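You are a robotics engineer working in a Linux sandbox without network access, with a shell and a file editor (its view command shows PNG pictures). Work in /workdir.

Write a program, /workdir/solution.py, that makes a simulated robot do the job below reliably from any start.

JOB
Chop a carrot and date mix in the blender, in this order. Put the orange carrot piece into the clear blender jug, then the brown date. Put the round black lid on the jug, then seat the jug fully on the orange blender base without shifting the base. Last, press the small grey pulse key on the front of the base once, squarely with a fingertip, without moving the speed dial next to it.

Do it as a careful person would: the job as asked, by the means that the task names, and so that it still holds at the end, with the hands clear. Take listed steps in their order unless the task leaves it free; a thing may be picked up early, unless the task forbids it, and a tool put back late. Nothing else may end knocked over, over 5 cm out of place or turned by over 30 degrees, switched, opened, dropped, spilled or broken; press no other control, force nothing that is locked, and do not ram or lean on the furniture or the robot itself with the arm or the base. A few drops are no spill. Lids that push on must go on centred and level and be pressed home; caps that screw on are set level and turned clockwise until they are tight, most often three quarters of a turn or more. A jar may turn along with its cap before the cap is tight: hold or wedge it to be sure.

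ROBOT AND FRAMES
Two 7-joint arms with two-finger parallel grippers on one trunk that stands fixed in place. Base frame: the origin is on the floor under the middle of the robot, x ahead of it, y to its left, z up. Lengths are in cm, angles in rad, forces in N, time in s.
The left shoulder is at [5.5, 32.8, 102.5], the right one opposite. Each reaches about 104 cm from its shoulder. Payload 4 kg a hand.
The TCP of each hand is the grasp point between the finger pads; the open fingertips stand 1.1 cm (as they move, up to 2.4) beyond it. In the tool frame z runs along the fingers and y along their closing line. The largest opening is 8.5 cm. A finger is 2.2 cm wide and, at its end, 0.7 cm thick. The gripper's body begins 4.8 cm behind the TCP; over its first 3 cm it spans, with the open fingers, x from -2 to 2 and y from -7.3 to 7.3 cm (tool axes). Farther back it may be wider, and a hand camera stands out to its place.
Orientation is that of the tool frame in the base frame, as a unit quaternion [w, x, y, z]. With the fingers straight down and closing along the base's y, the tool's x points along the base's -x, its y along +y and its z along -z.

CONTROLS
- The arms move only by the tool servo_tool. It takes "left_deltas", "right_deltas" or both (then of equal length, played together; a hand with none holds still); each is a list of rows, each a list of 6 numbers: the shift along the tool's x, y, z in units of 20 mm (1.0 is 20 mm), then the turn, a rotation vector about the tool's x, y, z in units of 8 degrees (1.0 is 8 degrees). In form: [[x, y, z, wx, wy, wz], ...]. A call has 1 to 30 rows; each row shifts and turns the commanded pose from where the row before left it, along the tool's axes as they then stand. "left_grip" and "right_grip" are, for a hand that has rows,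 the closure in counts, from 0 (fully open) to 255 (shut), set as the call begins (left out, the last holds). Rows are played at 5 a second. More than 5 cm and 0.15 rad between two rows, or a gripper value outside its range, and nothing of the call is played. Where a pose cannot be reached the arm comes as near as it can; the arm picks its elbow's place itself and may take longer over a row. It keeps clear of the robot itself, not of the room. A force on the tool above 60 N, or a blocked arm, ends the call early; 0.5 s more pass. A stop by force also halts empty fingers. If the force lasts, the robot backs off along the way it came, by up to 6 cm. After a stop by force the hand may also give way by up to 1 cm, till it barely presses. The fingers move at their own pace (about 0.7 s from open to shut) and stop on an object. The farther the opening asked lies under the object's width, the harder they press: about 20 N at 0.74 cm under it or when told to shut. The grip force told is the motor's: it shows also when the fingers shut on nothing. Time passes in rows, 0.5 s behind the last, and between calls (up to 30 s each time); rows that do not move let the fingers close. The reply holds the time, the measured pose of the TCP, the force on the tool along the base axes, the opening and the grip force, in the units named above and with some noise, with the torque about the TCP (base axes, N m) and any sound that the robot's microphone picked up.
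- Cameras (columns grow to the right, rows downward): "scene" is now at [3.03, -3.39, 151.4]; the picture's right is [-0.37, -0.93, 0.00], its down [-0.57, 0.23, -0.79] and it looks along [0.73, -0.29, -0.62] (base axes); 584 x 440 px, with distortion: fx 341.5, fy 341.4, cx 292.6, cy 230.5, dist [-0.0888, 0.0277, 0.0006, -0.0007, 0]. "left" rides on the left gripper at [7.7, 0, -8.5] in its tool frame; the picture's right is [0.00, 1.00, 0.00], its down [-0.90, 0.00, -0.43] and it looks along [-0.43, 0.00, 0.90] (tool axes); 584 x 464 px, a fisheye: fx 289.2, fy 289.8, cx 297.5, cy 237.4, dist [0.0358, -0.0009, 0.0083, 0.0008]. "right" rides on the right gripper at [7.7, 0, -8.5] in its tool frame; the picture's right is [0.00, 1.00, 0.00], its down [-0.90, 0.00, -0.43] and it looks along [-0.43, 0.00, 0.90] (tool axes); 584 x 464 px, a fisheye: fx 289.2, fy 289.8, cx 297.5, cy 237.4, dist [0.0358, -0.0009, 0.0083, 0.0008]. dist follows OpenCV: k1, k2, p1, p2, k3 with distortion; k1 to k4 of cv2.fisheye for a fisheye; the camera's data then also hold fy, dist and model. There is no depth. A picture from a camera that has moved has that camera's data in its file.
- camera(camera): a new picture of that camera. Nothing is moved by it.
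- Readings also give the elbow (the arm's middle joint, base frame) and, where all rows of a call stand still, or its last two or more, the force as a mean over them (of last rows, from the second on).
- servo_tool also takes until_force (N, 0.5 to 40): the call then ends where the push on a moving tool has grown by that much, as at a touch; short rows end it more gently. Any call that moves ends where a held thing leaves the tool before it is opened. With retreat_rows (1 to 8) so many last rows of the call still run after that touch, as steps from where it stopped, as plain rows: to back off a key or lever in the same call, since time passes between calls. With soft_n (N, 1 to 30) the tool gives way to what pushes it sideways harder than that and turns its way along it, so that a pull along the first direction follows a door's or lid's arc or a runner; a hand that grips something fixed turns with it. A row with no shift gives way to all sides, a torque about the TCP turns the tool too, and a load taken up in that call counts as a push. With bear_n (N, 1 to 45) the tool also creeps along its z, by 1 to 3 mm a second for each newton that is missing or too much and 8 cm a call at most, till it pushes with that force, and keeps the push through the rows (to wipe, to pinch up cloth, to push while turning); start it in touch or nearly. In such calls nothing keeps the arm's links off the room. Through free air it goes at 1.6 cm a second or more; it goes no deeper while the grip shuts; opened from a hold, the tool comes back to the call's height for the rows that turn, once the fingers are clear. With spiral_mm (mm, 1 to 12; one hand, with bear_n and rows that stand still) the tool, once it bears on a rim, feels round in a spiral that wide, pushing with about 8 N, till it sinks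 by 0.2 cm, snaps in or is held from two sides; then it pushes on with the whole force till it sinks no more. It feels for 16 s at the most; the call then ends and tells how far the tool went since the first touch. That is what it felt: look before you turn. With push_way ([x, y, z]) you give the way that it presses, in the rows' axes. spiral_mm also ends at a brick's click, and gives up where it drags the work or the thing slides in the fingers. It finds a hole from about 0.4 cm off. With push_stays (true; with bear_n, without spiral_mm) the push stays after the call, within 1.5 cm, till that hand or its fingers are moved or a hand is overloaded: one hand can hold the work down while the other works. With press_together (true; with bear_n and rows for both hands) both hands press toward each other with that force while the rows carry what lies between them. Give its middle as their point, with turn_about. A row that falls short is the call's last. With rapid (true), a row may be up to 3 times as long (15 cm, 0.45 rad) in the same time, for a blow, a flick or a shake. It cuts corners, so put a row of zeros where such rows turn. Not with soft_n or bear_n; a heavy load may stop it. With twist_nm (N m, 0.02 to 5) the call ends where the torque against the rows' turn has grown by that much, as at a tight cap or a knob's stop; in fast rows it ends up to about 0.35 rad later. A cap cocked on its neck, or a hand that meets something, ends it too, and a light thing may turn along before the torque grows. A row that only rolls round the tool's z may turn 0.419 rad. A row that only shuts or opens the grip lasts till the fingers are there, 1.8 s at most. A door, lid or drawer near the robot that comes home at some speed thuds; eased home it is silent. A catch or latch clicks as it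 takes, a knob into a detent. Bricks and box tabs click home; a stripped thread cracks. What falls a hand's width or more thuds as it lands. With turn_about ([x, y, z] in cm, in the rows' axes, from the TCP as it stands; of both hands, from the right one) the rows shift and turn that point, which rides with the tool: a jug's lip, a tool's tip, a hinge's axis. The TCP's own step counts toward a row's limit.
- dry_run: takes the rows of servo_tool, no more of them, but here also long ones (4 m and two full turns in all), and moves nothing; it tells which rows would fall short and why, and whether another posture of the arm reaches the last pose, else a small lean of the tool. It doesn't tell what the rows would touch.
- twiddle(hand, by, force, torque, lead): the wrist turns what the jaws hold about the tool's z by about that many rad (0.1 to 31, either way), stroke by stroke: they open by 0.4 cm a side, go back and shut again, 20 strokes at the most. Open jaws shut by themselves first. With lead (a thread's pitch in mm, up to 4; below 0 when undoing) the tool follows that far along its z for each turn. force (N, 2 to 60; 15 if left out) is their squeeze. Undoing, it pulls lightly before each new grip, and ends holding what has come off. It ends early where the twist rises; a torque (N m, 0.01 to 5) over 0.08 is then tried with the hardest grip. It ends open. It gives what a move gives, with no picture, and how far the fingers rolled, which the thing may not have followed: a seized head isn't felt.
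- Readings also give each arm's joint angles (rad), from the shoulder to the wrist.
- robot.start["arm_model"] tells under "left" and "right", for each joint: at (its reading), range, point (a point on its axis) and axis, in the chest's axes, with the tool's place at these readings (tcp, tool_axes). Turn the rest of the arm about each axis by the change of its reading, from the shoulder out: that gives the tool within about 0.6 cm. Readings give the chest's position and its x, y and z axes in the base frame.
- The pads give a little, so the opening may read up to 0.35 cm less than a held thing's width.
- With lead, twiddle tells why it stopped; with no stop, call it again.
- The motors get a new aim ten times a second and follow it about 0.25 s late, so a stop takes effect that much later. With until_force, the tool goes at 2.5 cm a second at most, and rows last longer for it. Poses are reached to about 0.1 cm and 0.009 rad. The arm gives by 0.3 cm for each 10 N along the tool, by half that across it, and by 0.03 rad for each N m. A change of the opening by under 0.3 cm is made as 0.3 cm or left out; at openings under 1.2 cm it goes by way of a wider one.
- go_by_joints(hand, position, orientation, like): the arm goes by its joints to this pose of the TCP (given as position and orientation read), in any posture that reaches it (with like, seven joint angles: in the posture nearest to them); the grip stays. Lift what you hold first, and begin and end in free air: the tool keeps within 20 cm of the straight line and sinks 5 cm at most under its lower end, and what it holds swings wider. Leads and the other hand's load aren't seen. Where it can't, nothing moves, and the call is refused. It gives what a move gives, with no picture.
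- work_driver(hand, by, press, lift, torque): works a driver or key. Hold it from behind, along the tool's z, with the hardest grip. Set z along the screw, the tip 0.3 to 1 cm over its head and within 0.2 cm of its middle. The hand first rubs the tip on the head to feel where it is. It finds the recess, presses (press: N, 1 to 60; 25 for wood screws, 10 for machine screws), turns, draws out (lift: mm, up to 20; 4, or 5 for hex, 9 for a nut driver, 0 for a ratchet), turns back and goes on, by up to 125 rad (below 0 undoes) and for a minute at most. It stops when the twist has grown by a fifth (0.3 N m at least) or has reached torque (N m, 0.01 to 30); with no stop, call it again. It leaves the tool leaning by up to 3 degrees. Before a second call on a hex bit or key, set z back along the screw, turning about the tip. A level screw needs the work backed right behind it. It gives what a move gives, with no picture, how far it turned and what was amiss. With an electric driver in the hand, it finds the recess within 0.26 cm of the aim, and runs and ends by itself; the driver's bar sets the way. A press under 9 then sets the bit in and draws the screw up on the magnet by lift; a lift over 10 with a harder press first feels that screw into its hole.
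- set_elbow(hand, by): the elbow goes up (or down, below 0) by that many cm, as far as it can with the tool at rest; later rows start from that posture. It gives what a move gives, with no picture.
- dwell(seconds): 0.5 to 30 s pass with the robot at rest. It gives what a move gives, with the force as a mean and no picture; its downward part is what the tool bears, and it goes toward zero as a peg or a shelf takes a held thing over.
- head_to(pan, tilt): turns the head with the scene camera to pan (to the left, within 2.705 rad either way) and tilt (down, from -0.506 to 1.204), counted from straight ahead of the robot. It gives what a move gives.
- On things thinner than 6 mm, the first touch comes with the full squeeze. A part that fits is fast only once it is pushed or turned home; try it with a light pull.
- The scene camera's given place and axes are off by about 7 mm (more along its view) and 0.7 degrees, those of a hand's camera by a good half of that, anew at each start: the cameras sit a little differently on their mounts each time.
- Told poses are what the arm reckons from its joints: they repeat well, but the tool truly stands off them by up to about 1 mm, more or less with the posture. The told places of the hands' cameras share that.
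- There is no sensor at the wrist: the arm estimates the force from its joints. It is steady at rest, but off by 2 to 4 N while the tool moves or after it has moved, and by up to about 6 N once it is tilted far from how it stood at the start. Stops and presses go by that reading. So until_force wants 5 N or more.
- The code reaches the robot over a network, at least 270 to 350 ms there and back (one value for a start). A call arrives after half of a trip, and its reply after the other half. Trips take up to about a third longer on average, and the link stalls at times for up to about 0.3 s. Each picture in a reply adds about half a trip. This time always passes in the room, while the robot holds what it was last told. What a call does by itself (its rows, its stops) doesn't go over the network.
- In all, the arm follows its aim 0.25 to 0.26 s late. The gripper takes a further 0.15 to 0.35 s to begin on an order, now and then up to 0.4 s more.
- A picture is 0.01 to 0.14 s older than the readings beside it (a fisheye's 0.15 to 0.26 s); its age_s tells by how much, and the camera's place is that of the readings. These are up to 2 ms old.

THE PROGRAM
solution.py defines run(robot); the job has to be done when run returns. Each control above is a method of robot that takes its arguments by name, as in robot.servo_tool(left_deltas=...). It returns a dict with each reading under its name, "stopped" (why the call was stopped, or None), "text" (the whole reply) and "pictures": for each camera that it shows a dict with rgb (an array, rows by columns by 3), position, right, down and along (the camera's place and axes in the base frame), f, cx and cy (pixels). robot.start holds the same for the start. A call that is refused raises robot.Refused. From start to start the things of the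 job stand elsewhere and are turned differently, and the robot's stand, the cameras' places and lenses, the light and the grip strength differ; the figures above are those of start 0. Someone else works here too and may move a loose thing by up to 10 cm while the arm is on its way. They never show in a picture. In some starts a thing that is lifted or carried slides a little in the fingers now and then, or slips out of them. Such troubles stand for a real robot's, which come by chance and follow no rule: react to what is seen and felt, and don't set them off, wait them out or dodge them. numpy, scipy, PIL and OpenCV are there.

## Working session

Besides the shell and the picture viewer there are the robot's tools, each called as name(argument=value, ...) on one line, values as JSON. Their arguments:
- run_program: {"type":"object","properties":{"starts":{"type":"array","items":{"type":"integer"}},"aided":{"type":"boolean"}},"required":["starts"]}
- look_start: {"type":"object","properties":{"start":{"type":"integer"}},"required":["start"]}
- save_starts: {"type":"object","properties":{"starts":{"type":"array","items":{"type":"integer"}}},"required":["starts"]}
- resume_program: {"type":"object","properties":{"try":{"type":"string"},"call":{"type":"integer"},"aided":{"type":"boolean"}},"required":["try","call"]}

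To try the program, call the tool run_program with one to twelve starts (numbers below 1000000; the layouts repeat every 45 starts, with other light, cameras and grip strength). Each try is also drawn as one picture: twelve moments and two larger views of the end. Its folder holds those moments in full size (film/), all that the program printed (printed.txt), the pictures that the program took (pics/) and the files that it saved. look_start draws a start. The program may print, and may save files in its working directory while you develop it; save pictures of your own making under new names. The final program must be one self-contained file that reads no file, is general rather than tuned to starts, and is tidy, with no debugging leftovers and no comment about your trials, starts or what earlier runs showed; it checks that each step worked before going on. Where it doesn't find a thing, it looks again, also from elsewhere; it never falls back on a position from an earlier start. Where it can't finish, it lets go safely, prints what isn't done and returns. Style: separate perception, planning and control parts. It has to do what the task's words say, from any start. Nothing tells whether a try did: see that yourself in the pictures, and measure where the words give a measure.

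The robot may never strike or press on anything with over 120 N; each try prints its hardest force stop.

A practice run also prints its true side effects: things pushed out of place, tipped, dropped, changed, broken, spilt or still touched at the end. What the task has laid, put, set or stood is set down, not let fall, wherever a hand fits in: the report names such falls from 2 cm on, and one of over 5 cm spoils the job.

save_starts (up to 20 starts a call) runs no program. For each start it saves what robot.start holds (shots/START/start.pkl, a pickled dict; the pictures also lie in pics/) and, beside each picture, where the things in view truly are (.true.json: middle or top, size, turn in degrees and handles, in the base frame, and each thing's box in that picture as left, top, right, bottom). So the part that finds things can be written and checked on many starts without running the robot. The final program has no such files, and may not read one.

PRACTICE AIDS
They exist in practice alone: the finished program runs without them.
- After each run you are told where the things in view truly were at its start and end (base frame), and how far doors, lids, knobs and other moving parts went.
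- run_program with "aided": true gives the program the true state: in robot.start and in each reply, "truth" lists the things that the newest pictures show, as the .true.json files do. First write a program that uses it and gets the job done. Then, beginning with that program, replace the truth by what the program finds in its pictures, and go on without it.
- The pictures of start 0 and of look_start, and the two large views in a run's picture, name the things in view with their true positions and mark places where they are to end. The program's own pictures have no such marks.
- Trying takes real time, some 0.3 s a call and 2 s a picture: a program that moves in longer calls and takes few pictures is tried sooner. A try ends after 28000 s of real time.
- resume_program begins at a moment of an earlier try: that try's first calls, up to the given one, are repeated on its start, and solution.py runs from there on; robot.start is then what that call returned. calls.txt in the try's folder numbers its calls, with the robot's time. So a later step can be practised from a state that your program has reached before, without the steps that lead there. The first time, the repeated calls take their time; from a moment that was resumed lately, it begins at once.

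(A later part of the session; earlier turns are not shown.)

View /workdir/pics/z.png

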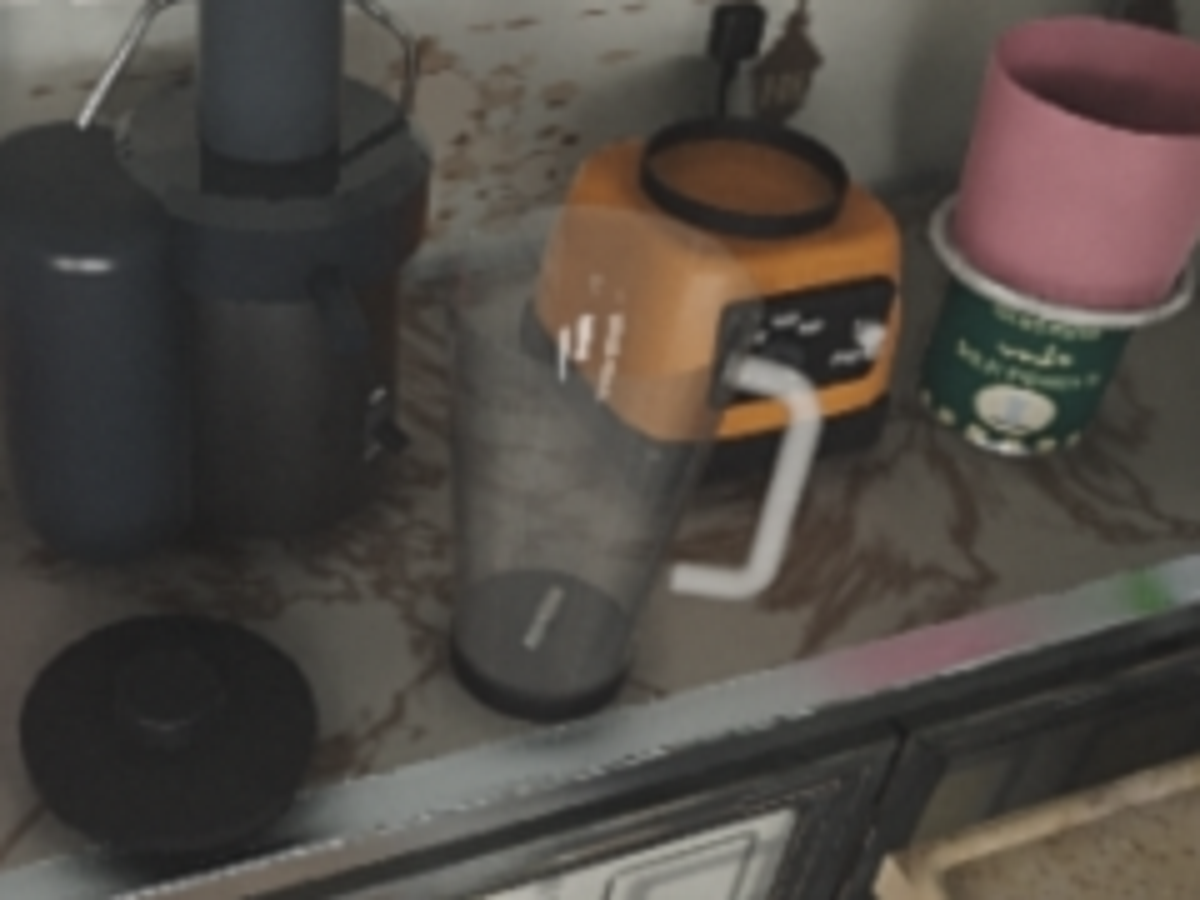

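```bash
mkdir -p /workdir/dev; cd /workdir/dev; cat > base.py <<'E'
import numpy as np, cv2, pickle, time
from scipy.spatial.transform import Rotation as Rot
np.set_printoptions(precision=2, suppress=True, linewidth=160)
UP=np.array([0,0,1.])
def unit(v):
    v=np.asarray(v,float); return v/np.linalg.norm(v,axis=-1,keepdims=True)
def q2m(q): return Rot.from_quat([q[1],q[2],q[3],q[0]]).as_matrix()
def m2q(R):
    x,y,z,w=Rot.from_matrix(R).as_quat(); return [float(w),float(x),float(y),float(z)]
def rz(a): return Rot.from_rotvec([0,0,a]).as_matrix()
def toolR(yaw,pitch,roll=0):
    """degrees. fingers point to heading yaw, pitch below level; roll 0: camera on top (for pitch 90: camera toward heading)"""
    y,p=np.radians([yaw,pitch])
    z=np.array([np.cos(y)*np.cos(p),np.sin(y)*np.cos(p),-np.sin(p)])
    x=np.array([np.cos(y)*np.sin(p),np.sin(y)*np.sin(p),np.cos(p)])
    return np.c_[x,np.cross(z,x),z]@rz(np.radians(roll))
class Chain:
    def __init__(s,start,side):
        m=start['arm_model'][side]; C=np.array(start['chest axes']).T; c=np.array(start['chest position'])
        s.at=np.array(m['at']); s.lo,s.hi=np.array(m['range']).T
        s.pt=np.array(m['point'])@C.T+c; s.ax=unit(np.array(m['axis'])@C.T)
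        s.tcp=C@np.array(m['tcp'])+c; s.R0=Rot.from_matrix(C@np.array(m['tool_axes']).T).as_matrix()
        s.K=np.array([np.cross(np.eye(3),a) for a in s.ax]); s.K2=s.K@s.K
    def fk(s,q):
        q=np.atleast_2d(q); d=q-s.at; n=len(q)
        R=np.tile(np.eye(3),(n,1,1)); t=np.zeros((n,3)); P=np.empty((n,7,3)); A=np.empty((n,7,3))
        for j in range(7):
            P[:,j]=R@s.pt[j]+t; A[:,j]=R@s.ax[j]
            Rj=np.eye(3)+np.sin(d[:,j])[:,None,None]*s.K[j]+(1-np.cos(d[:,j]))[:,None,None]*s.K2[j]
            R=R@Rj; t=P[:,j]-R@s.pt[j]
        return R@s.tcp+t,R@s.R0,P,A
    def ik(s,p,R,seeds,it=40):
        q=np.atleast_2d(seeds).astype(float).copy()
        for _ in range(it):
            t,Rt,P,A=s.fk(q)
            e=np.c_[(p-t)/30,Rot.from_matrix(R@Rt.transpose(0,2,1)).as_rotvec()]
            J=np.concatenate([np.cross(A,t[:,None]-P)/30,A],2).transpose(0,2,1)
            dq=(J.transpose(0,2,1)@np.linalg.solve(J@J.transpose(0,2,1)+0.003*np.eye(6),e[...,None]))[...,0]
            dq*=np.minimum(1,0.5/np.maximum(1e-9,np.abs(dq).max(1)))[:,None]
            q=np.clip(q+dq,s.lo+0.02,s.hi-0.02)
        return q,np.linalg.norm(e,axis=1)
class Bot:
    def __init__(s,robot):
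        s.r=robot; s.last=robot.start; s.T={}; s.note(robot.start); s.shots=[]
    def note(s,rep):
        s.last={**s.last,**rep}
        tr=rep.get('truth')
        if tr:
            for t in (tr['things'] if isinstance(tr,dict) else tr): s.T[t['name']]=t
        return rep
    def pose(s,h): return np.array(s.last[h+'_position']),q2m(s.last[h+'_orientation'])
    def q(s,h): return np.array(s.last[h+'_joint angles'])
    def show(s,h,tag=''):
        L=s.last; print(tag,'t',L['time'],'p',L[h+'_position'],'F',L[h+'_ft_force'],'T',L[h+'_ft_torque'],'w',L[h+'_gripper_width'],L[h+'_grasp_force'],'q',L[h+'_joint angles'],'elb',L[h+'_elbow'],'stop',L.get('stopped'))
    def rows(s,h,p,R,step=3,rstep=0.12):
        p0,R0=s.pose(h); w=Rot.from_matrix(R0.T@R).as_rotvec()
        n=int(max(1,np.ceil(np.linalg.norm(p-p0)/step),np.ceil(np.linalg.norm(w)/rstep)))
        return [list(map(float,np.r_[(R0@Rot.from_rotvec(w*i/n).as_matrix()).T@(p-p0)/n/2,np.degrees(w/n)/8])) for i in range(n)]
    def move(s,h,p,R=None,step=3,rstep=.12,grip=None,**kw):
        p=np.array(p,float); R=s.pose(h)[1] if R is None else R
        if grip is not None: kw[h+'_grip']=grip
        while True:
            rows=s.rows(h,p,R,step,rstep)
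            rep=s.note(s.r.servo_tool(**{h+'_deltas':rows[:30]},**kw))
            if len(rows)<=30 or rep['stopped']: break
        s.show(h,f'move {p} err {np.linalg.norm(s.pose(h)[0]-p):.2f} {Rot.from_matrix(R.T@s.pose(h)[1]).magnitude():.3f}')
        return rep
    def grip(s,h,g,n=5):
        rep=s.note(s.r.servo_tool(**{h+'_deltas':[[0]*6]*n,h+'_grip':g})); s.show(h,f'grip {g}'); return rep
    def joints(s,h,p,R,like=None):
        kw={} if like is None else {'like':list(map(float,like))}
        try: rep=s.note(s.r.go_by_joints(hand=h,position=list(map(float,p)),orientation=m2q(R),**kw))
        except s.r.Refused as e: print('REFUSED',e); return None
        s.show(h,f'joints {p} like {like}'); return rep
    def pic(s,c,tag=''):
        rep=s.note(s.r.camera(camera=c)); s.shots.append(dict(tag=tag,cam=c,pic=rep['pictures'][c],state={k:v for k,v in s.last.items() if k not in('pictures',)},T=dict(s.T))); return rep
    def save(s): pickle.dump(s.shots,open('shots.pkl','wb'))
E
cat > e1.py <<'E'
def run(robot):
    b=Bot(robot); print(type(robot.start['truth']))
    th=3; o=np.array([79.2,-56.4,0]); W=lambda *p: o+rz(np.radians(th))@np.array(p,float)
    def view(h,cam,tgt,roll=0,tag=''):
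        cam=W(*cam); d=unit(W(*tgt)-cam)
        yaw=np.degrees(np.arctan2(d[1],d[0])); pit=np.degrees(np.arcsin(-d[2]))
        R=toolR(yaw,pit-15 if roll==0 else pit+15,roll); p=cam-R@np.array([7.7,0,-8.5])
        rep=b.move(h,p,R); b.pic(h,tag); return rep
    rep=b.move('right',[40,-30,128]); print(rep['text'],list(rep.keys()),list(rep['pictures']))
    rep=b.pic('right'); print(rep['text'],list(rep.keys()))
    b.move('left',[25,55,120])
    view('right',(-45,40,135),(-19,30,90),180)
    view('right',(-19,21,137),(-18,21,90),180)
    b.pic('scene')
    b.move('right',W(-35,30,130),toolR(0,90,180))
    ch=Chain(robot.start,'right')
    p,R=W(-35,30,130),toolR(-10,40,0)
    q,e=ch.ik(p,R,[0,-0.3,0,1.8,0,0.6,0]); print(q,e)
    rep=b.joints('right',p,R,q[0]); print(rep and rep['text'])
    b.pic('right'); b.pic('scene')
    view('right',(-48,30,120),(-19,21,97))
    view('right',(-48,35,100),(-19,25,95))
    view('right',(-45,45,98),(-19,43,88))
    view('right',(-48,25,125),(-19,21,97))
    view('right',(-36,2,135),(0,0,100))
    view('right',(-15,0,135),(0,0,100))
    b.pic('scene')
    view('right',(-30,-2,125),(-10,-2,96))
    view('right',(-30,-2,114),(-10,-2,96))
    b.pic('scene')
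    b.note(robot.head_to(pan=-0.3,tilt=0.1)); b.pic('scene')
    b.note(robot.head_to(pan=-1.4,tilt=0.5)); b.pic('scene')
    b.note(robot.head_to(pan=-2.5,tilt=0.5)); b.pic('scene')
    b.note(robot.head_to(pan=1.2,tilt=0.5)); b.pic('scene')
    rep=b.note(robot.head_to(pan=2.5,tilt=0.5)); print(rep['text'],list(rep['pictures'])); b.pic('scene')
    b.save()
E
cat base.py e1.py > ../solution.py
python3 - <<'E'
import sys; sys.path.insert(0,'/workdir/dev')
from base import *
st=pickle.load(open('/workdir/shots/0/start.pkl','rb')); s2=pickle.load(open('/workdir/shots/47/start.pkl','rb'))
for h in ['left','right']:
    ch=Chain(st,h); t,R,P,A=ch.fk(s2[h+'_joint angles']); print(t,s2[h+'_position'],R, q2m(s2[h+'_orientation']))
    t,R,P,A=ch.fk(np.zeros(7)); print(t,R,P,A)
    q,e=ch.ik(np.array([43,-28,130.]),toolR(-10,40,0),[0,-0.3,0,1.8,0,0.6,0]); print(q,e)
E
```

```text
[[ 18.88  64.67 112.94]] [18.87, 64.6, 112.94] [[[-1. -0.  0.]
  [-0.  1.  0.]
  [-0.  0. -1.]]] [[-1.  0.  0.]
 [ 0.  1.  0.]
 [ 0.  0. -1.]]
[[  6.01  32.89 206.93]] [[[-1. -0.  0.]
  [ 0. -1. -0.]
  [ 0. -0.  1.]]] [[[  6.02  33.02  89.63]
  [  6.02  33.56 102.47]
  [  6.02  34.2  123.51]
  [  6.02  33.56 144.54]
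  [  6.02  32.92 165.39]
  [  6.02  32.9  175.98]
  [  6.01  32.88 192.73]]] [[[ 0.  0. -1.]
  [ 0.  1.  0.]
  [ 0. -0.  1.]
  [ 0.  1.  0.]
  [ 0. -0.  1.]
  [ 0.  1.  0.]
  [ 0. -0.  1.]]]
[[-1.92 -0.94 -2.43  0.05  0.02  1.88 -0.78]] [0.5]
[[ 61.74 -19.29 112.92]] [61.68, -19.32, 112.96] [[[-1.  0.  0.]
  [ 0.  1.  0.]
  [-0.  0. -1.]]] [[-1.  0.  0.]
 [ 0.  1.  0.]
 [ 0.  0. -1.]]
[[  6.04 -32.86 206.93]] [[[-1. -0.  0.]
  [ 0. -1. -0.]
  [ 0. -0.  1.]]] [[[  6.02 -32.98  89.63]
  [  6.02 -33.52 102.47]
  [  6.02 -34.15 123.51]
  [  6.02 -33.52 144.54]
  [  6.02 -32.88 165.39]
  [  6.03 -32.86 175.98]
  [  6.03 -32.85 192.72]]] [[[ 0.  0.  1.]
  [ 0.  1.  0.]
  [-0.  0. -1.]
  [ 0.  1.  0.]
  [-0.  0. -1.]
  [ 0.  1.  0.]
  [-0.  0. -1.]]]
[[-0.2  -0.39 -0.38  1.65  0.18  1.04 -0.41]] [0.]
```

run_program(starts=[0], aided=true)

```text
start 0: the program ran to its end; ended at 60 s after 40 calls; force stops 0; side effects: green carboy was pushed out of place; blue carboy was pushed out of place; picture: runs/005_start0/film.png
truly, at the start (base frame, cm): carrot piece middle [54.5, 10.1, 86.3], turned -177.0 degrees; blender jar middle [57.6, -38.1, 97.5], turned 138.0 degrees; date middle [72.9, 16.2, 85.8], turned 74.0 degrees; blender lid middle [58.1, -14.4, 87.5], turned -177.0 degrees; blender jar mouth top [59.2, -36.4, 109.9], turned 138.0 degrees; blender drive top [79.2, -56.4, 101.5], turned -87.0 degrees; blender beater middle [59.2, -36.4, 88.0], turned to -0.0 degrees (shut 0.0, open 360.0); faceted water tumbler middle [64.2, 48.7, 93.8], turned -177.0 degrees; faceted water tumbler middle [73.0, 43.9, 93.8], turned -177.0 degrees; juicer switch middle [72.9, -31.9, 91.5], turned to -0.0 degrees (shut 0.0, open 44.0); faceted water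 tumbler middle [65.9, 58.5, 93.8], turned -177.0 degrees; 10 litre water bottle middle [29.6, -75.9, 108.0], turned -177.0 degrees; 20 litre water bottle middle [8.0, -65.9, 111.0], turned -177.0 degrees
truly, at the end (base frame, cm): carrot piece middle [54.5, 10.1, 86.3], turned -177.0 degrees; blender jar middle [57.6, -38.1, 97.5], turned 138.0 degrees; date middle [72.9, 16.2, 85.8], turned 74.0 degrees; blender lid middle [58.1, -14.4, 87.5], turned -177.0 degrees; blender jar mouth top [59.2, -36.4, 109.9], turned 138.0 degrees; blender drive top [79.2, -56.4, 101.5], turned -87.0 degrees; blender pulse key middle [68.9, -60.9, 96.4], slid to -0.0 (shut 0.0, open 0.4); blender speed dial middle [67.9, -54.8, 95.7], turned to 0.0 degrees (shut 0.0, open 100.0); small pail middle [73.2, -77.7, 103.0], turned -177.0 degrees; blender middle [79.1, -56.4, 93.9], turned -87.0 degrees; blender beater middle [59.2, -36.4, 88.0], turned to -0.0 degrees (shut 0.0, open 360.0); milk powder tin middle [73.2, -77.7, 90.7], turned -127.0 degrees; 10 litre water bottle middle [30.7, -89.2, 108.0], turned -113.0 degrees; juicer switch middle [72.9, -31.9, 91.5], turned to -0.0 degrees (shut 0.0, open 44.0); blue-rimmed plate middle [58.6, -95.8, 94.6], turned -158.0 degrees; round platter middle [59.5, -97.8, 97.4], turned -157.0 degrees
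truly, parts that move: blender beater turns from 0 (shut) to 360 (open) degrees: -0 at the start, -0 to -0 on the way, -0 at the end; juicer switch turns from 0 (shut) to 44 (open) degrees: -0 at the start, -0 to -0 on the way, -0 at the end; blender pulse key slides from 0 (shut) to 4 (open) mm: -0 at the start, -0 to -0 on the way, -0 at the end; blender speed dial turns from 0 (shut) to 100 (open) degrees: 0 at the start, 0 to 0 on the way, 0 at the end
531, 0.421, 0.284, -0.909] elb [-22.7, -23.21, 131.69] stop None
move [ 38.3  -26.51  93.19] err 18.91 0.517 t 27.9 p [35.31, -29.96, 111.54] F [-0.5, -0.9, 0.6] T [0.2, 0.29, 0.04] w 8.51 0.2 q [-0.276, -0.756, -0.6, 2.531, 0.66, 0.328, -1.178] elb [-22.2, -25.7, 132.79] stop None
move [ 39.56 -14.    89.46] err 27.26 0.381 t 30.1 p [35.35, -29.64, 111.38] F [-0.7, -2.9, 1.1] T [0.36, 0.15, 0.28] w 8.51 0.1 q [-0.159, -0.693, -0.625, 2.531, 0.901, 0.426, -1.471] elb [-20.91, -29.31, 134.59] stop None
move [ 33.7  -34.26 114.16] err 0.08 0.005 t 32.1 p [33.71, -34.24, 114.24] F [0.7, -2.3, 0.4] T [0.32, 0.32, 0.19] w 8.51 0.0 q [0.424, -0.806, -0.021, 2.454, 0.782, 0.648, -0.956] elb [-21.51, -46.0, 131.59] stop None
move [ 46.82 -56.3  124.13] err 0.22 0.008 t 35.5 p [46.67, -56.4, 124.27] F [-0.2, -2.0, 0.9] T [0.22, 0.24, 0.26] w 8.51 0.0 q [1.049, -0.899, 0.864, 1.854, 0.894, 0.845, -0.23] elb [-9.6, -61.7, 129.1] stop None
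move [ 63.43 -57.23 123.56] err 0.04 0.008 t 38.1 p [63.39, -57.21, 123.57] F [-0.6, -1.0, 0.8] T [0.08, 0.24, 0.0] w 8.51 0.1 q [1.906, -0.749, 1.459, 1.035, 0.833, 1.361, 0.035] elb [16.3, -59.29, 133.71] stop None
move [ 50.82 -59.89 113.63] err 0.13 0.005 t 42.2 p [50.94, -59.86, 113.57] F [-0.1, -0.7, 0.1] T [0.12, 0.14, 0.03] w 8.51 0.1 q [1.257, -0.927, 1.183, 1.805, 0.902, 0.857, -0.077] elb [-3.42, -64.9, 128.21] stop None
move [ 53.42 -59.75 103.28] err 7.74 0.171 t 44.1 p [51.79, -59.95, 110.84] F [1.6, -2.4, 0.9] T [0.24, 0.46, 0.23] w 8.51 0.1 q [1.246, -0.962, 1.246, 1.906, 1.004, 0.705, -0.122] elb [-3.99, -65.71, 127.01] stop stopped in row 3 (right hand): the arm was blocked (forearm on something outside); the commanded pose is now the measured one
time: 59.1
left_position: [25.01, 54.97, 119.95]
left_orientation: [0.001, 0.001, 1.0, 0.0]
left_ft_force: [-1.3, -0.4, 0.4]
left_ft_torque: [-0.08, -0.24, 0.06]
left_gripper_width: 8.51
left_grasp_force: 0.1
left_joint angles: [-1.878, -0.037, -0.948, 1.388, -0.031, 1.775, -2.217]
left_elbow: [5.91, 30.81, 144.49]
right_position: [51.81, -59.93, 110.88]
right_orientation: [-0.006, 0.894, 0.026, 0.448]
right_ft_force: [1.6, -2.4, 0.9]
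right_ft_torque: [0.25, 0.44, 0.22]
right_gripper_width: 8.51
right_grasp_force: 0.1
right_joint angles: [1.246, -0.962, 1.246, 1.906, 1.004, 0.705, -0.124]
right_elbow: [-4.0, -65.7, 127.09]
chest position: [0.02, 0.02, 102.47]
chest axes: [[1.0, 0.0, 0.0], [0.0, 1.0, 0.0], [0.0, 0.0, 1.0]]
head pan, tilt: [2.501, 0.499]
stops so far: 1 []
```

```bash
cd /workdir/runs/005_start0; ls . pics | head -70; grep -v "^left_\|^right_\|^chest\|^head" printed.txt | cut -c1-330 | head -20; cat > /workdir/dev/sheet.py <<'E'
import sys,pickle,numpy as np
from PIL import Image, ImageDraw
def sheet(ims,out,cols=3,scale=1):
    w=max(i.shape[1] for i in ims); h=max(i.shape[0] for i in ims)
    W=Image.new('RGB',(w*min(cols,len(ims)),h*((len(ims)+cols-1)//cols)))
    for k,i in enumerate(ims): W.paste(Image.fromarray(i),(w*(k%cols),h*(k//cols)))
    if scale!=1: W=W.resize((int(W.width*scale),int(W.height*scale)),Image.BICUBIC)
    W.save(out)
def gam(a,g=0.7): return (255*(a/255.)**g).astype(np.uint8)
if __name__=='__main__':
    S=pickle.load(open(sys.argv[1]+'/shots.pkl','rb'))
    idx=[int(x) for x in sys.argv[2].split(',')]
    sheet([gam(S[i]['pic']['rgb']) for i in idx],'/workdir/pics/s.png',int(sys.argv[3]) if len(sys.argv)>3 else 3,float(sys.argv[4]) if len(sys.argv)>4 else 1)
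E
python3 /workdir/dev/sheet.py . 1,2,4,6,7,10,11,13,14
```

```text
.:
calls.txt
film
film.png
pics
printed.txt
shots.pkl
solution.py

pics:
000_left.json
000_left.png
000_right.json
000_right.png
000_scene.json
000_scene.png
002_right.json
002_right.png
006_right.json
006_right.png
008_right.json
008_right.png
009_scene.json
009_scene.png
013_right.json
013_right.png
014_scene.json
014_scene.png
016_right.json
016_right.png
019_right.json
019_right.png
021_right.json
021_right.png
023_right.json
023_right.png
026_right.json
026_right.png
028_right.json
028_right.png
029_scene.json
029_scene.png
031_right.json
031_right.png
033_right.json
033_right.png
035_scene.json
035_scene.png
037_scene.json
037_scene.png
039_scene.json
039_scene.png
041_scene.json
041_scene.png
043_scene.json
043_scene.png
045_scene.json
045_scene.png
<class 'list'>
move [ 40. -30. 128.] err 0.64 0.003 t 3.0 p [39.9, -30.15, 127.39] F [-0.4, 0.0, 0.2] T [0.06, -0.05, -0.06] w 8.51 0.1 q [-2.655, -0.178, -2.485, 0.944, -0.122, 2.053, -3.035] elb [12.09, -27.89, 143.79] stop None
time: 3.0
right hand out of reach, approached as far as the arm can: row 6 (row 6: joint 6, 7 at its end (1 is at the shoulder); short by 0.7 cm and 0.0 rad)
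right joints allow a turn about the tool's z of: [0.0, -6.109]
taken ['stopped', 'text', 'taken', 'truth', 'pictures']
move [ 25.  55. 120.] err 0.03 0.003 t 6.3 p [24.98, 54.99, 119.98] F [-0.2, -0.7, 0.6] T [0.15, -0.14, 0.13] w 8.51 0.1 q [-1.881, -0.035, -0.948, 1.386, -0.035, 1.777, -2.215] elb [5.92, 30.79, 144.48] stop None
move [ 41.51 -21.85 129.08] err 0.14 0.006 t 8.7 p [41.47, -21.77, 129.19] F [1.3, -0.6, 0.5] T [0.05, 0.12, 0.02] w 8.51 0.1 q [-1.841, -0.581, -0.993, 1.026, -0.723, 2.033, -3.06] elb [11.5, -10.09, 137.39] stop None
move [ 64.57 -36.14 126.91] err 22.73 0.542 t 10.6 p [45.22, -24.34, 128.62] F [-0.1, 0.2, 1.1] T [-0.04, -0.05, 0.03] w 8.51 0.0 q [-2.115, -0.499, -1.356, 0.88, -0.654, 2.053, -3.058] elb [15.78, -14.8, 139.08] stop None
move [ 42.68 -28.27 130.  ] err 3.88 0.262 t 12.8 p [44.73, -25.19, 128.83] F [-0.2, 0.2, 0.6] T [0.0, 0.01, -0.03] w 8.51 0.0 q [-2.171, -0.429, -1.534, 0.855, -0.557, 2.053, -3.061] elb [15.31, -17.39, 140.5] stop None
[[-0.19 -0.4  -0.36  1.66  0.18  1.04 -0.4 ]] [0.]
joints [ 42.68 -28.27 130.  ] like [-0.19 -0.4  -0.36  1.66  0.18  1.04 -0.4 ] t 21.5 p [42.71, -28.3, 130.05] F [-1.1, -1.8, 1.4] T [0.16, 0.18, 0.2] w 8.51 0.1 q [-0.188, -0.394, -0.358, 1.656, 0.169, 1.037, -0.398] elb [-10.2, -30.5, 141.19] stop None
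time: 21.5
move [ 34.51 -30.18 109.66] err 2.08 0.030 t 25.6 p [35.26, -30.03, 111.6] F [0.3, -1.2, 0.9] T [0.27, 0.36, 0.06] w 8.51 0.1 q [-0.349, -0.796, -0.586, 2.531, 0.421, 0.284, -0.909] elb [-22.7, -23.21, 131.69] stop None
move [ 38.3  -26.51  93.19] err 18.91 0.517 t 27.9 p [35.31, -29.96, 111.54] F [-0.5, -0.9, 0.6] T [0.2, 0.29, 0.04] w 8.51 0.2 q [-0.276, -0.756, -0.6, 2.531, 0.66, 0.328, -1.178] elb [-22.2, -25.7, 132.79] stop None
move [ 39.56 -14.    89.46] err 27.26 0.381 t 30.1 p [35.35, -29.64, 111.38] F [-0.7, -2.9, 1.1] T [0.36, 0.15, 0.28] w 8.51 0.1 q [-0.159, -0.693, -0.625, 2.531, 0.901, 0.426, -1.471] elb [-20.91, -29.31, 134.59] stop None
move [ 33.7  -34.26 114.16] err 0.08 0.005 t 32.1 p [33.71, -34.24, 114.24] F [0.7, -2.3, 0.4] T [0.32, 0.32, 0.19] w 8.51 0.0 q [0.424, -0.806, -0.021, 2.454, 0.782, 0.648, -0.956] elb [-21.51, -46.0, 131.59] stop None
move [ 46.82 -56.3  124.13] err 0.22 0.008 t 35.5 p [46.67, -56.4, 124.27] F [-0.2, -2.0, 0.9] T [0.22, 0.24, 0.26] w 8.51 0.0 q [1.049, -0.899, 0.864, 1.854, 0.894, 0.845, -0.23] elb [-9.6, -61.7, 129.1] stop None
move [ 63.43 -57.23 123.56] err 0.04 0.008 t 38.1 p [63.39, -57.21, 123.57] F [-0.6, -1.0, 0.8] T [0.08, 0.24, 0.0] w 8.51 0.1 q [1.906, -0.749, 1.459, 1.035, 0.833, 1.361, 0.035] elb [16.3, -59.29, 133.71] stop None
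move [ 50.82 -59.89 113.63] err 0.13 0.005 t 42.2 p [50.94, -59.86, 113.57] F [-0.1, -0.7, 0.1] T [0.12, 0.14, 0.03] w 8.51 0.1 q [1.257, -0.927, 1.183, 1.805, 0.902, 0.857, -0.077] elb [-3.42, -64.9, 128.21] stop None
```

View /workdir/pics/s.png

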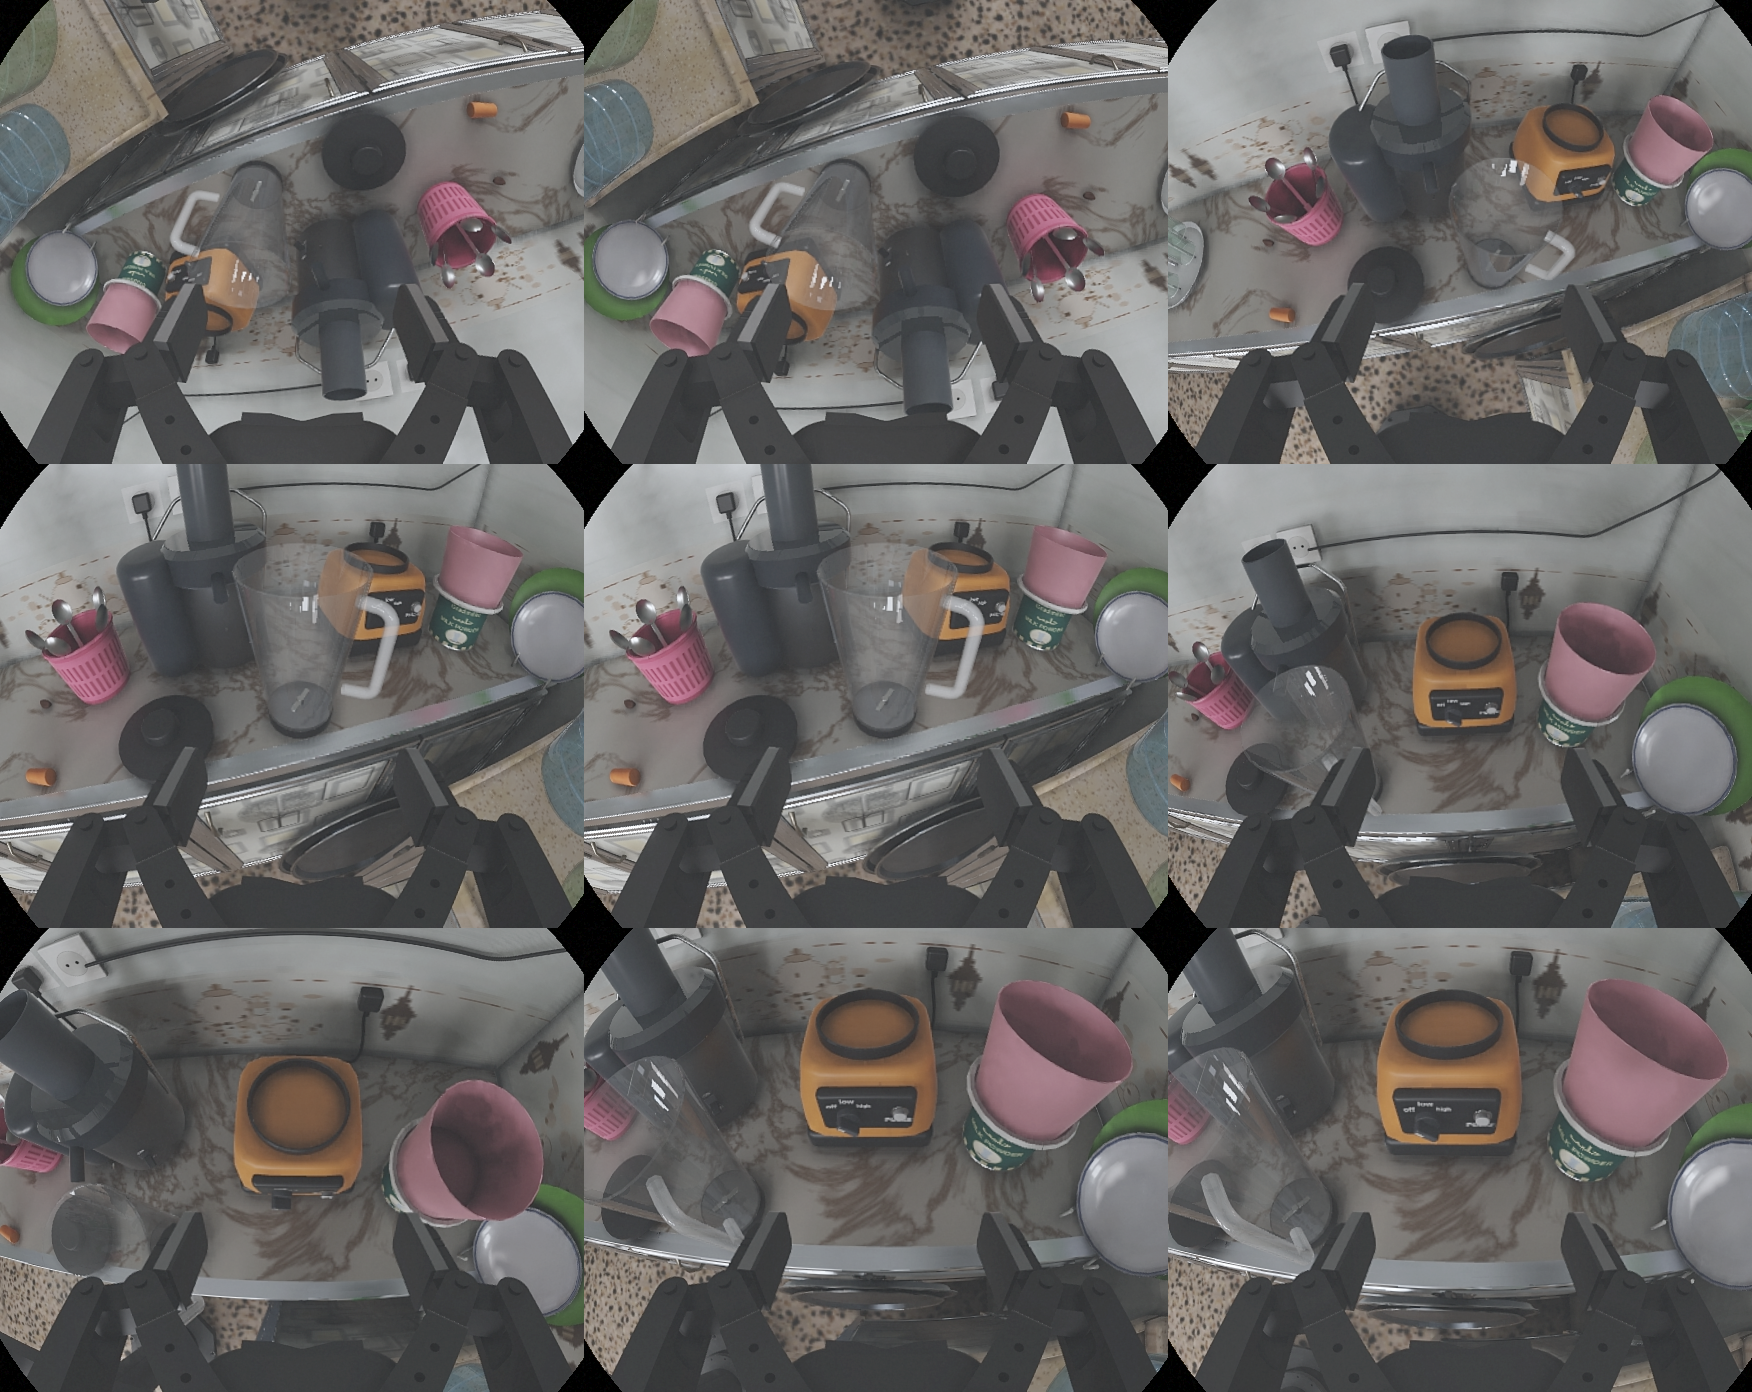

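```bash
cd /workdir/runs/005_start0; python3 /workdir/dev/sheet.py . 5,16,17,18,19,20
```

```text
(no output)
```

View /workdir/pics/s.png

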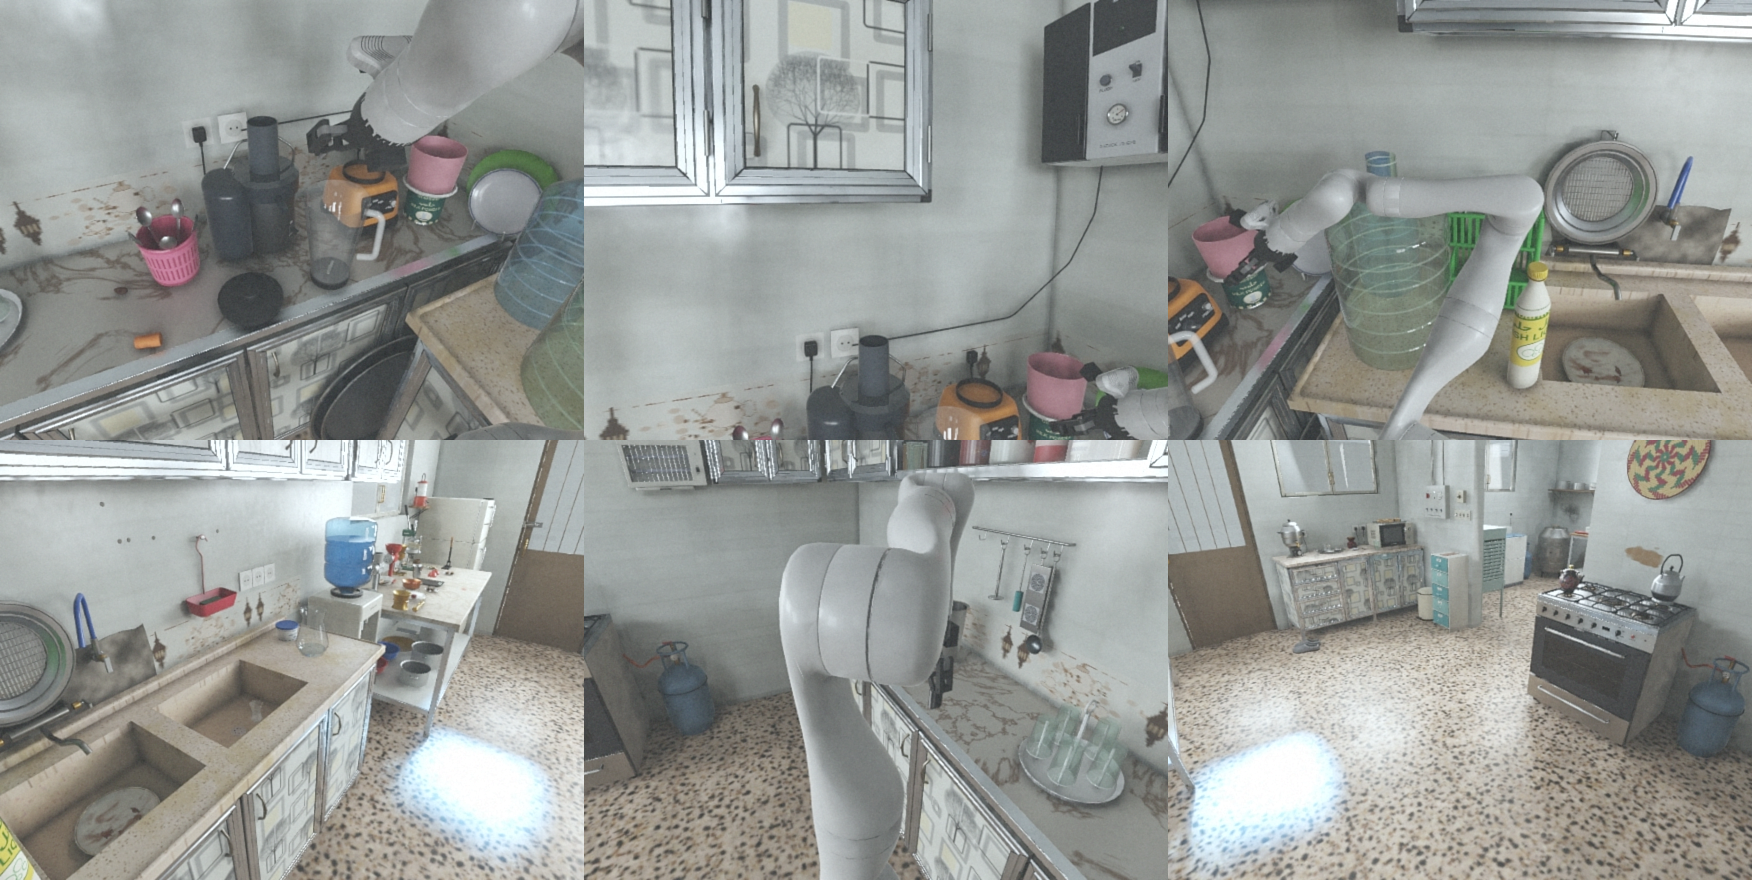

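```bash
cd /workdir/dev; cat > cam.py <<'E'
from base import *
class Cam:
    def __init__(s,p):
        s.rgb=p['rgb']; s.o=np.array(p['position'],float); s.R=Rot.from_matrix(np.c_[p['right'],p['down'],p['along']]).as_matrix()
        s.K=np.array([[p['f'],0,p['cx']],[0,p.get('fy',p['f']),p['cy']],[0,0,1.]]); s.d=np.array(p.get('dist',np.zeros(5)),float); s.fish=p.get('model')=='fisheye'
    def proj(s,X):
        X=np.asarray(X,float); c=(X-s.o)@s.R
        if s.fish:
            r=np.hypot(c[...,0],c[...,1])+1e-12; t=np.arctan2(r,c[...,2]); td=t*(1+s.d[0]*t**2+s.d[1]*t**4+s.d[2]*t**6+s.d[3]*t**8); xy=c[...,:2]*(td/r)[...,None]
        else:
            x,y=c[...,0]/c[...,2],c[...,1]/c[...,2]; r2=x*x+y*y; k=1+s.d[0]*r2+s.d[1]*r2**2+s.d[4]*r2**3
            xy=np.stack([x*k+2*s.d[2]*x*y+s.d[3]*(r2+2*x*x),y*k+s.d[2]*(r2+2*y*y)+2*s.d[3]*x*y],-1)
        return xy*[s.K[0,0],s.K[1,1]]+s.K[:2,2]
    def ray(s,uv):
        uv=np.asarray(uv,float); u=uv.reshape(-1,1,2)
        xy=(cv2.fisheye.undistortPoints(u,s.K,s.d) if s.fish else cv2.undistortPoints(u,s.K,s.d)).reshape(-1,2)
        return (unit(np.c_[xy,np.ones(len(xy))])@s.R.T).reshape(uv.shape[:-1]+(3,))
    def onz(s,uv,z):
        d=s.ray(uv); return s.o+d*((z-s.o[2])/d[...,2])[...,None]
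def tri(obs):
    A=np.zeros((3,3)); b=np.zeros(3)
    for c,uv in obs:
        d=c.ray(uv); M=np.eye(3)-np.outer(d,d); A+=M; b+=M@c.o
    return np.linalg.solve(A,b)
def toroom(c,o,th):
    R=rz(np.radians(th)); c.o=R.T@(c.o-np.r_[o[:2],0]); c.R=R.T@c.R; return c
E
python3 - <<'E'
from cam import *
S=pickle.load(open('/workdir/runs/005_start0/shots.pkl','rb'))
C=[toroom(Cam(s['pic']),[79.2,-56.4],2.9) for s in S]
print('front edge',C[11].onz([[300,1297-928],[300,1280-928],[240,1294-928]],84.9),C[5].onz([[100,378],[100,390],[300,322],[440,268]],84.9))
print('wall',C[11].onz([[220,1056-928],[400,1058-928],[495,1070-928]],84.9),C[5].onz([[60,256],[120,243]],84.9))
print('sink counter',C[5].onz([[406,315],[470,400],[495,272]],88), C[17].onz([[1290-1168,400],[1600-1168,425]],88))
c71=toroom(Cam(pickle.load(open('/workdir/shots/71/start.pkl','rb'))['pictures']['scene']),[23,-102.6],-41)
print('cupb',tri([(C[16],[347,202]),(c71,[354,70])]), C[16].o, C[16].ray([[347,202],[0,203],[458,162]]), c71.o, c71.ray([[354,70],[0,77],[458,42]]))
print('cupb2',C[17].o,C[17].ray([[1400-1168,32],[583,42]]))
print('pail',C[11].onz([[490,1081-928],[543,1160-928],[500,1220-928],[432,1140-928]],109.5))
for n,t in S[-1]['T'].items():
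    if n in('small pail','milk powder tin','blue-rimmed plate','round platter','blender','centrifugal juicer','blender pulse key','blender speed dial'): print(t)
from sheet import *
def crop(i,x,y,w,k): return cv2.resize(gam(S[i]['pic']['rgb'][y:y+w,x:x+w],0.6),None,fx=k,fy=k,interpolation=cv2.INTER_CUBIC)
sheet([crop(14,195,55,175,4),crop(6,215,70,210,10/3),crop(6,110,220,116,6),crop(2,315,100,116,6)],'/workdir/pics/s.png',2)
E
```

```text
front edge [[-26.6   -0.65  84.9 ]
 [-23.6   -0.64  84.9 ]
 [-26.37   9.68  84.9 ]] [[-24.91  78.98  84.9 ]
 [-27.71  79.04  84.9 ]
 [-28.67  34.63  84.9 ]
 [-28.65  -9.    84.9 ]]
wall [[ 19.6   16.2   84.9 ]
 [ 19.88 -21.76  84.9 ]
 [ 19.85 -46.86  84.9 ]] [[21.45 90.08 84.9 ]
 [20.3  72.76 84.9 ]]
sink counter [[-39.31  12.54  88.  ]
 [-60.79  14.24  88.  ]
 [-38.36 -18.64  88.  ]] [[ -39.51   11.48   88.  ]
 [-103.55    9.22   88.  ]]
cupb [ -3.15  18.56 155.65] [-72.43  57.18 156.98] [[ 0.87 -0.49 -0.02]
 [ 0.93  0.37 -0.01]
 [ 0.69 -0.72  0.09]] [-79.54  56.31 152.4 ] [[ 0.9  -0.44  0.04]
 [ 0.84  0.54  0.02]
 [ 0.72 -0.68  0.11]]
cupb2 [-80.67  50.88 152.97] [[ 0.27 -0.96  0.04]
 [-0.52 -0.85  0.03]]
pail [[  1.03 -22.5  109.5 ]
 [ -8.4  -28.68 109.5 ]
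 [-14.83 -20.81 109.5 ]
 [ -6.57 -13.33 109.5 ]]
{'name': 'blender pulse key', 'centre': [68.9, -60.9, 96.4], 'handles': [[68.5, -61.0, 96.4]], 'moves': 'slides', 'axis': [1.0, 0.05, 0.0], 'now': -0.0, 'shut_open': [0.0, 0.4]}
{'name': 'blender speed dial', 'centre': [67.9, -54.8, 95.7], 'handles': [[67.2, -54.8, 95.7]], 'moves': 'turns', 'axis': [1.0, 0.05, 0.0], 'pivot': [69.1, -54.7, 95.7], 'now': 0.0, 'shut_open': [0.0, 100.0]}
{'name': 'small pail', 'centre': [73.2, -77.7, 103.0], 'size': [16.0, 15.2, 13.0], 'yaw': -177.0, 'tilt': 0, 'foot_top_z': [96.4, 109.5]}
{'name': 'blender', 'centre': [79.1, -56.4, 93.9], 'size': [19.6, 19.8, 18.0], 'yaw': -87.0, 'tilt': 0, 'foot_top_z': [84.9, 102.9]}
{'name': 'milk powder tin', 'centre': [73.2, -77.7, 90.7], 'size': [12.0, 12.0, 11.5], 'yaw': -127.0, 'tilt': 0, 'foot_top_z': [84.9, 96.4]}
{'name': 'blue-rimmed plate', 'centre': [58.6, -95.8, 94.6], 'size': [21.0, 21.0, 1.9], 'yaw': -158.0, 'tilt': 70, 'foot_top_z': [84.4, 104.8]}
{'name': 'round platter', 'centre': [59.5, -97.8, 97.4], 'size': [26.0, 25.6, 1.5], 'yaw': -157.0, 'tilt': 78, 'foot_top_z': [84.7, 110.1]}
```

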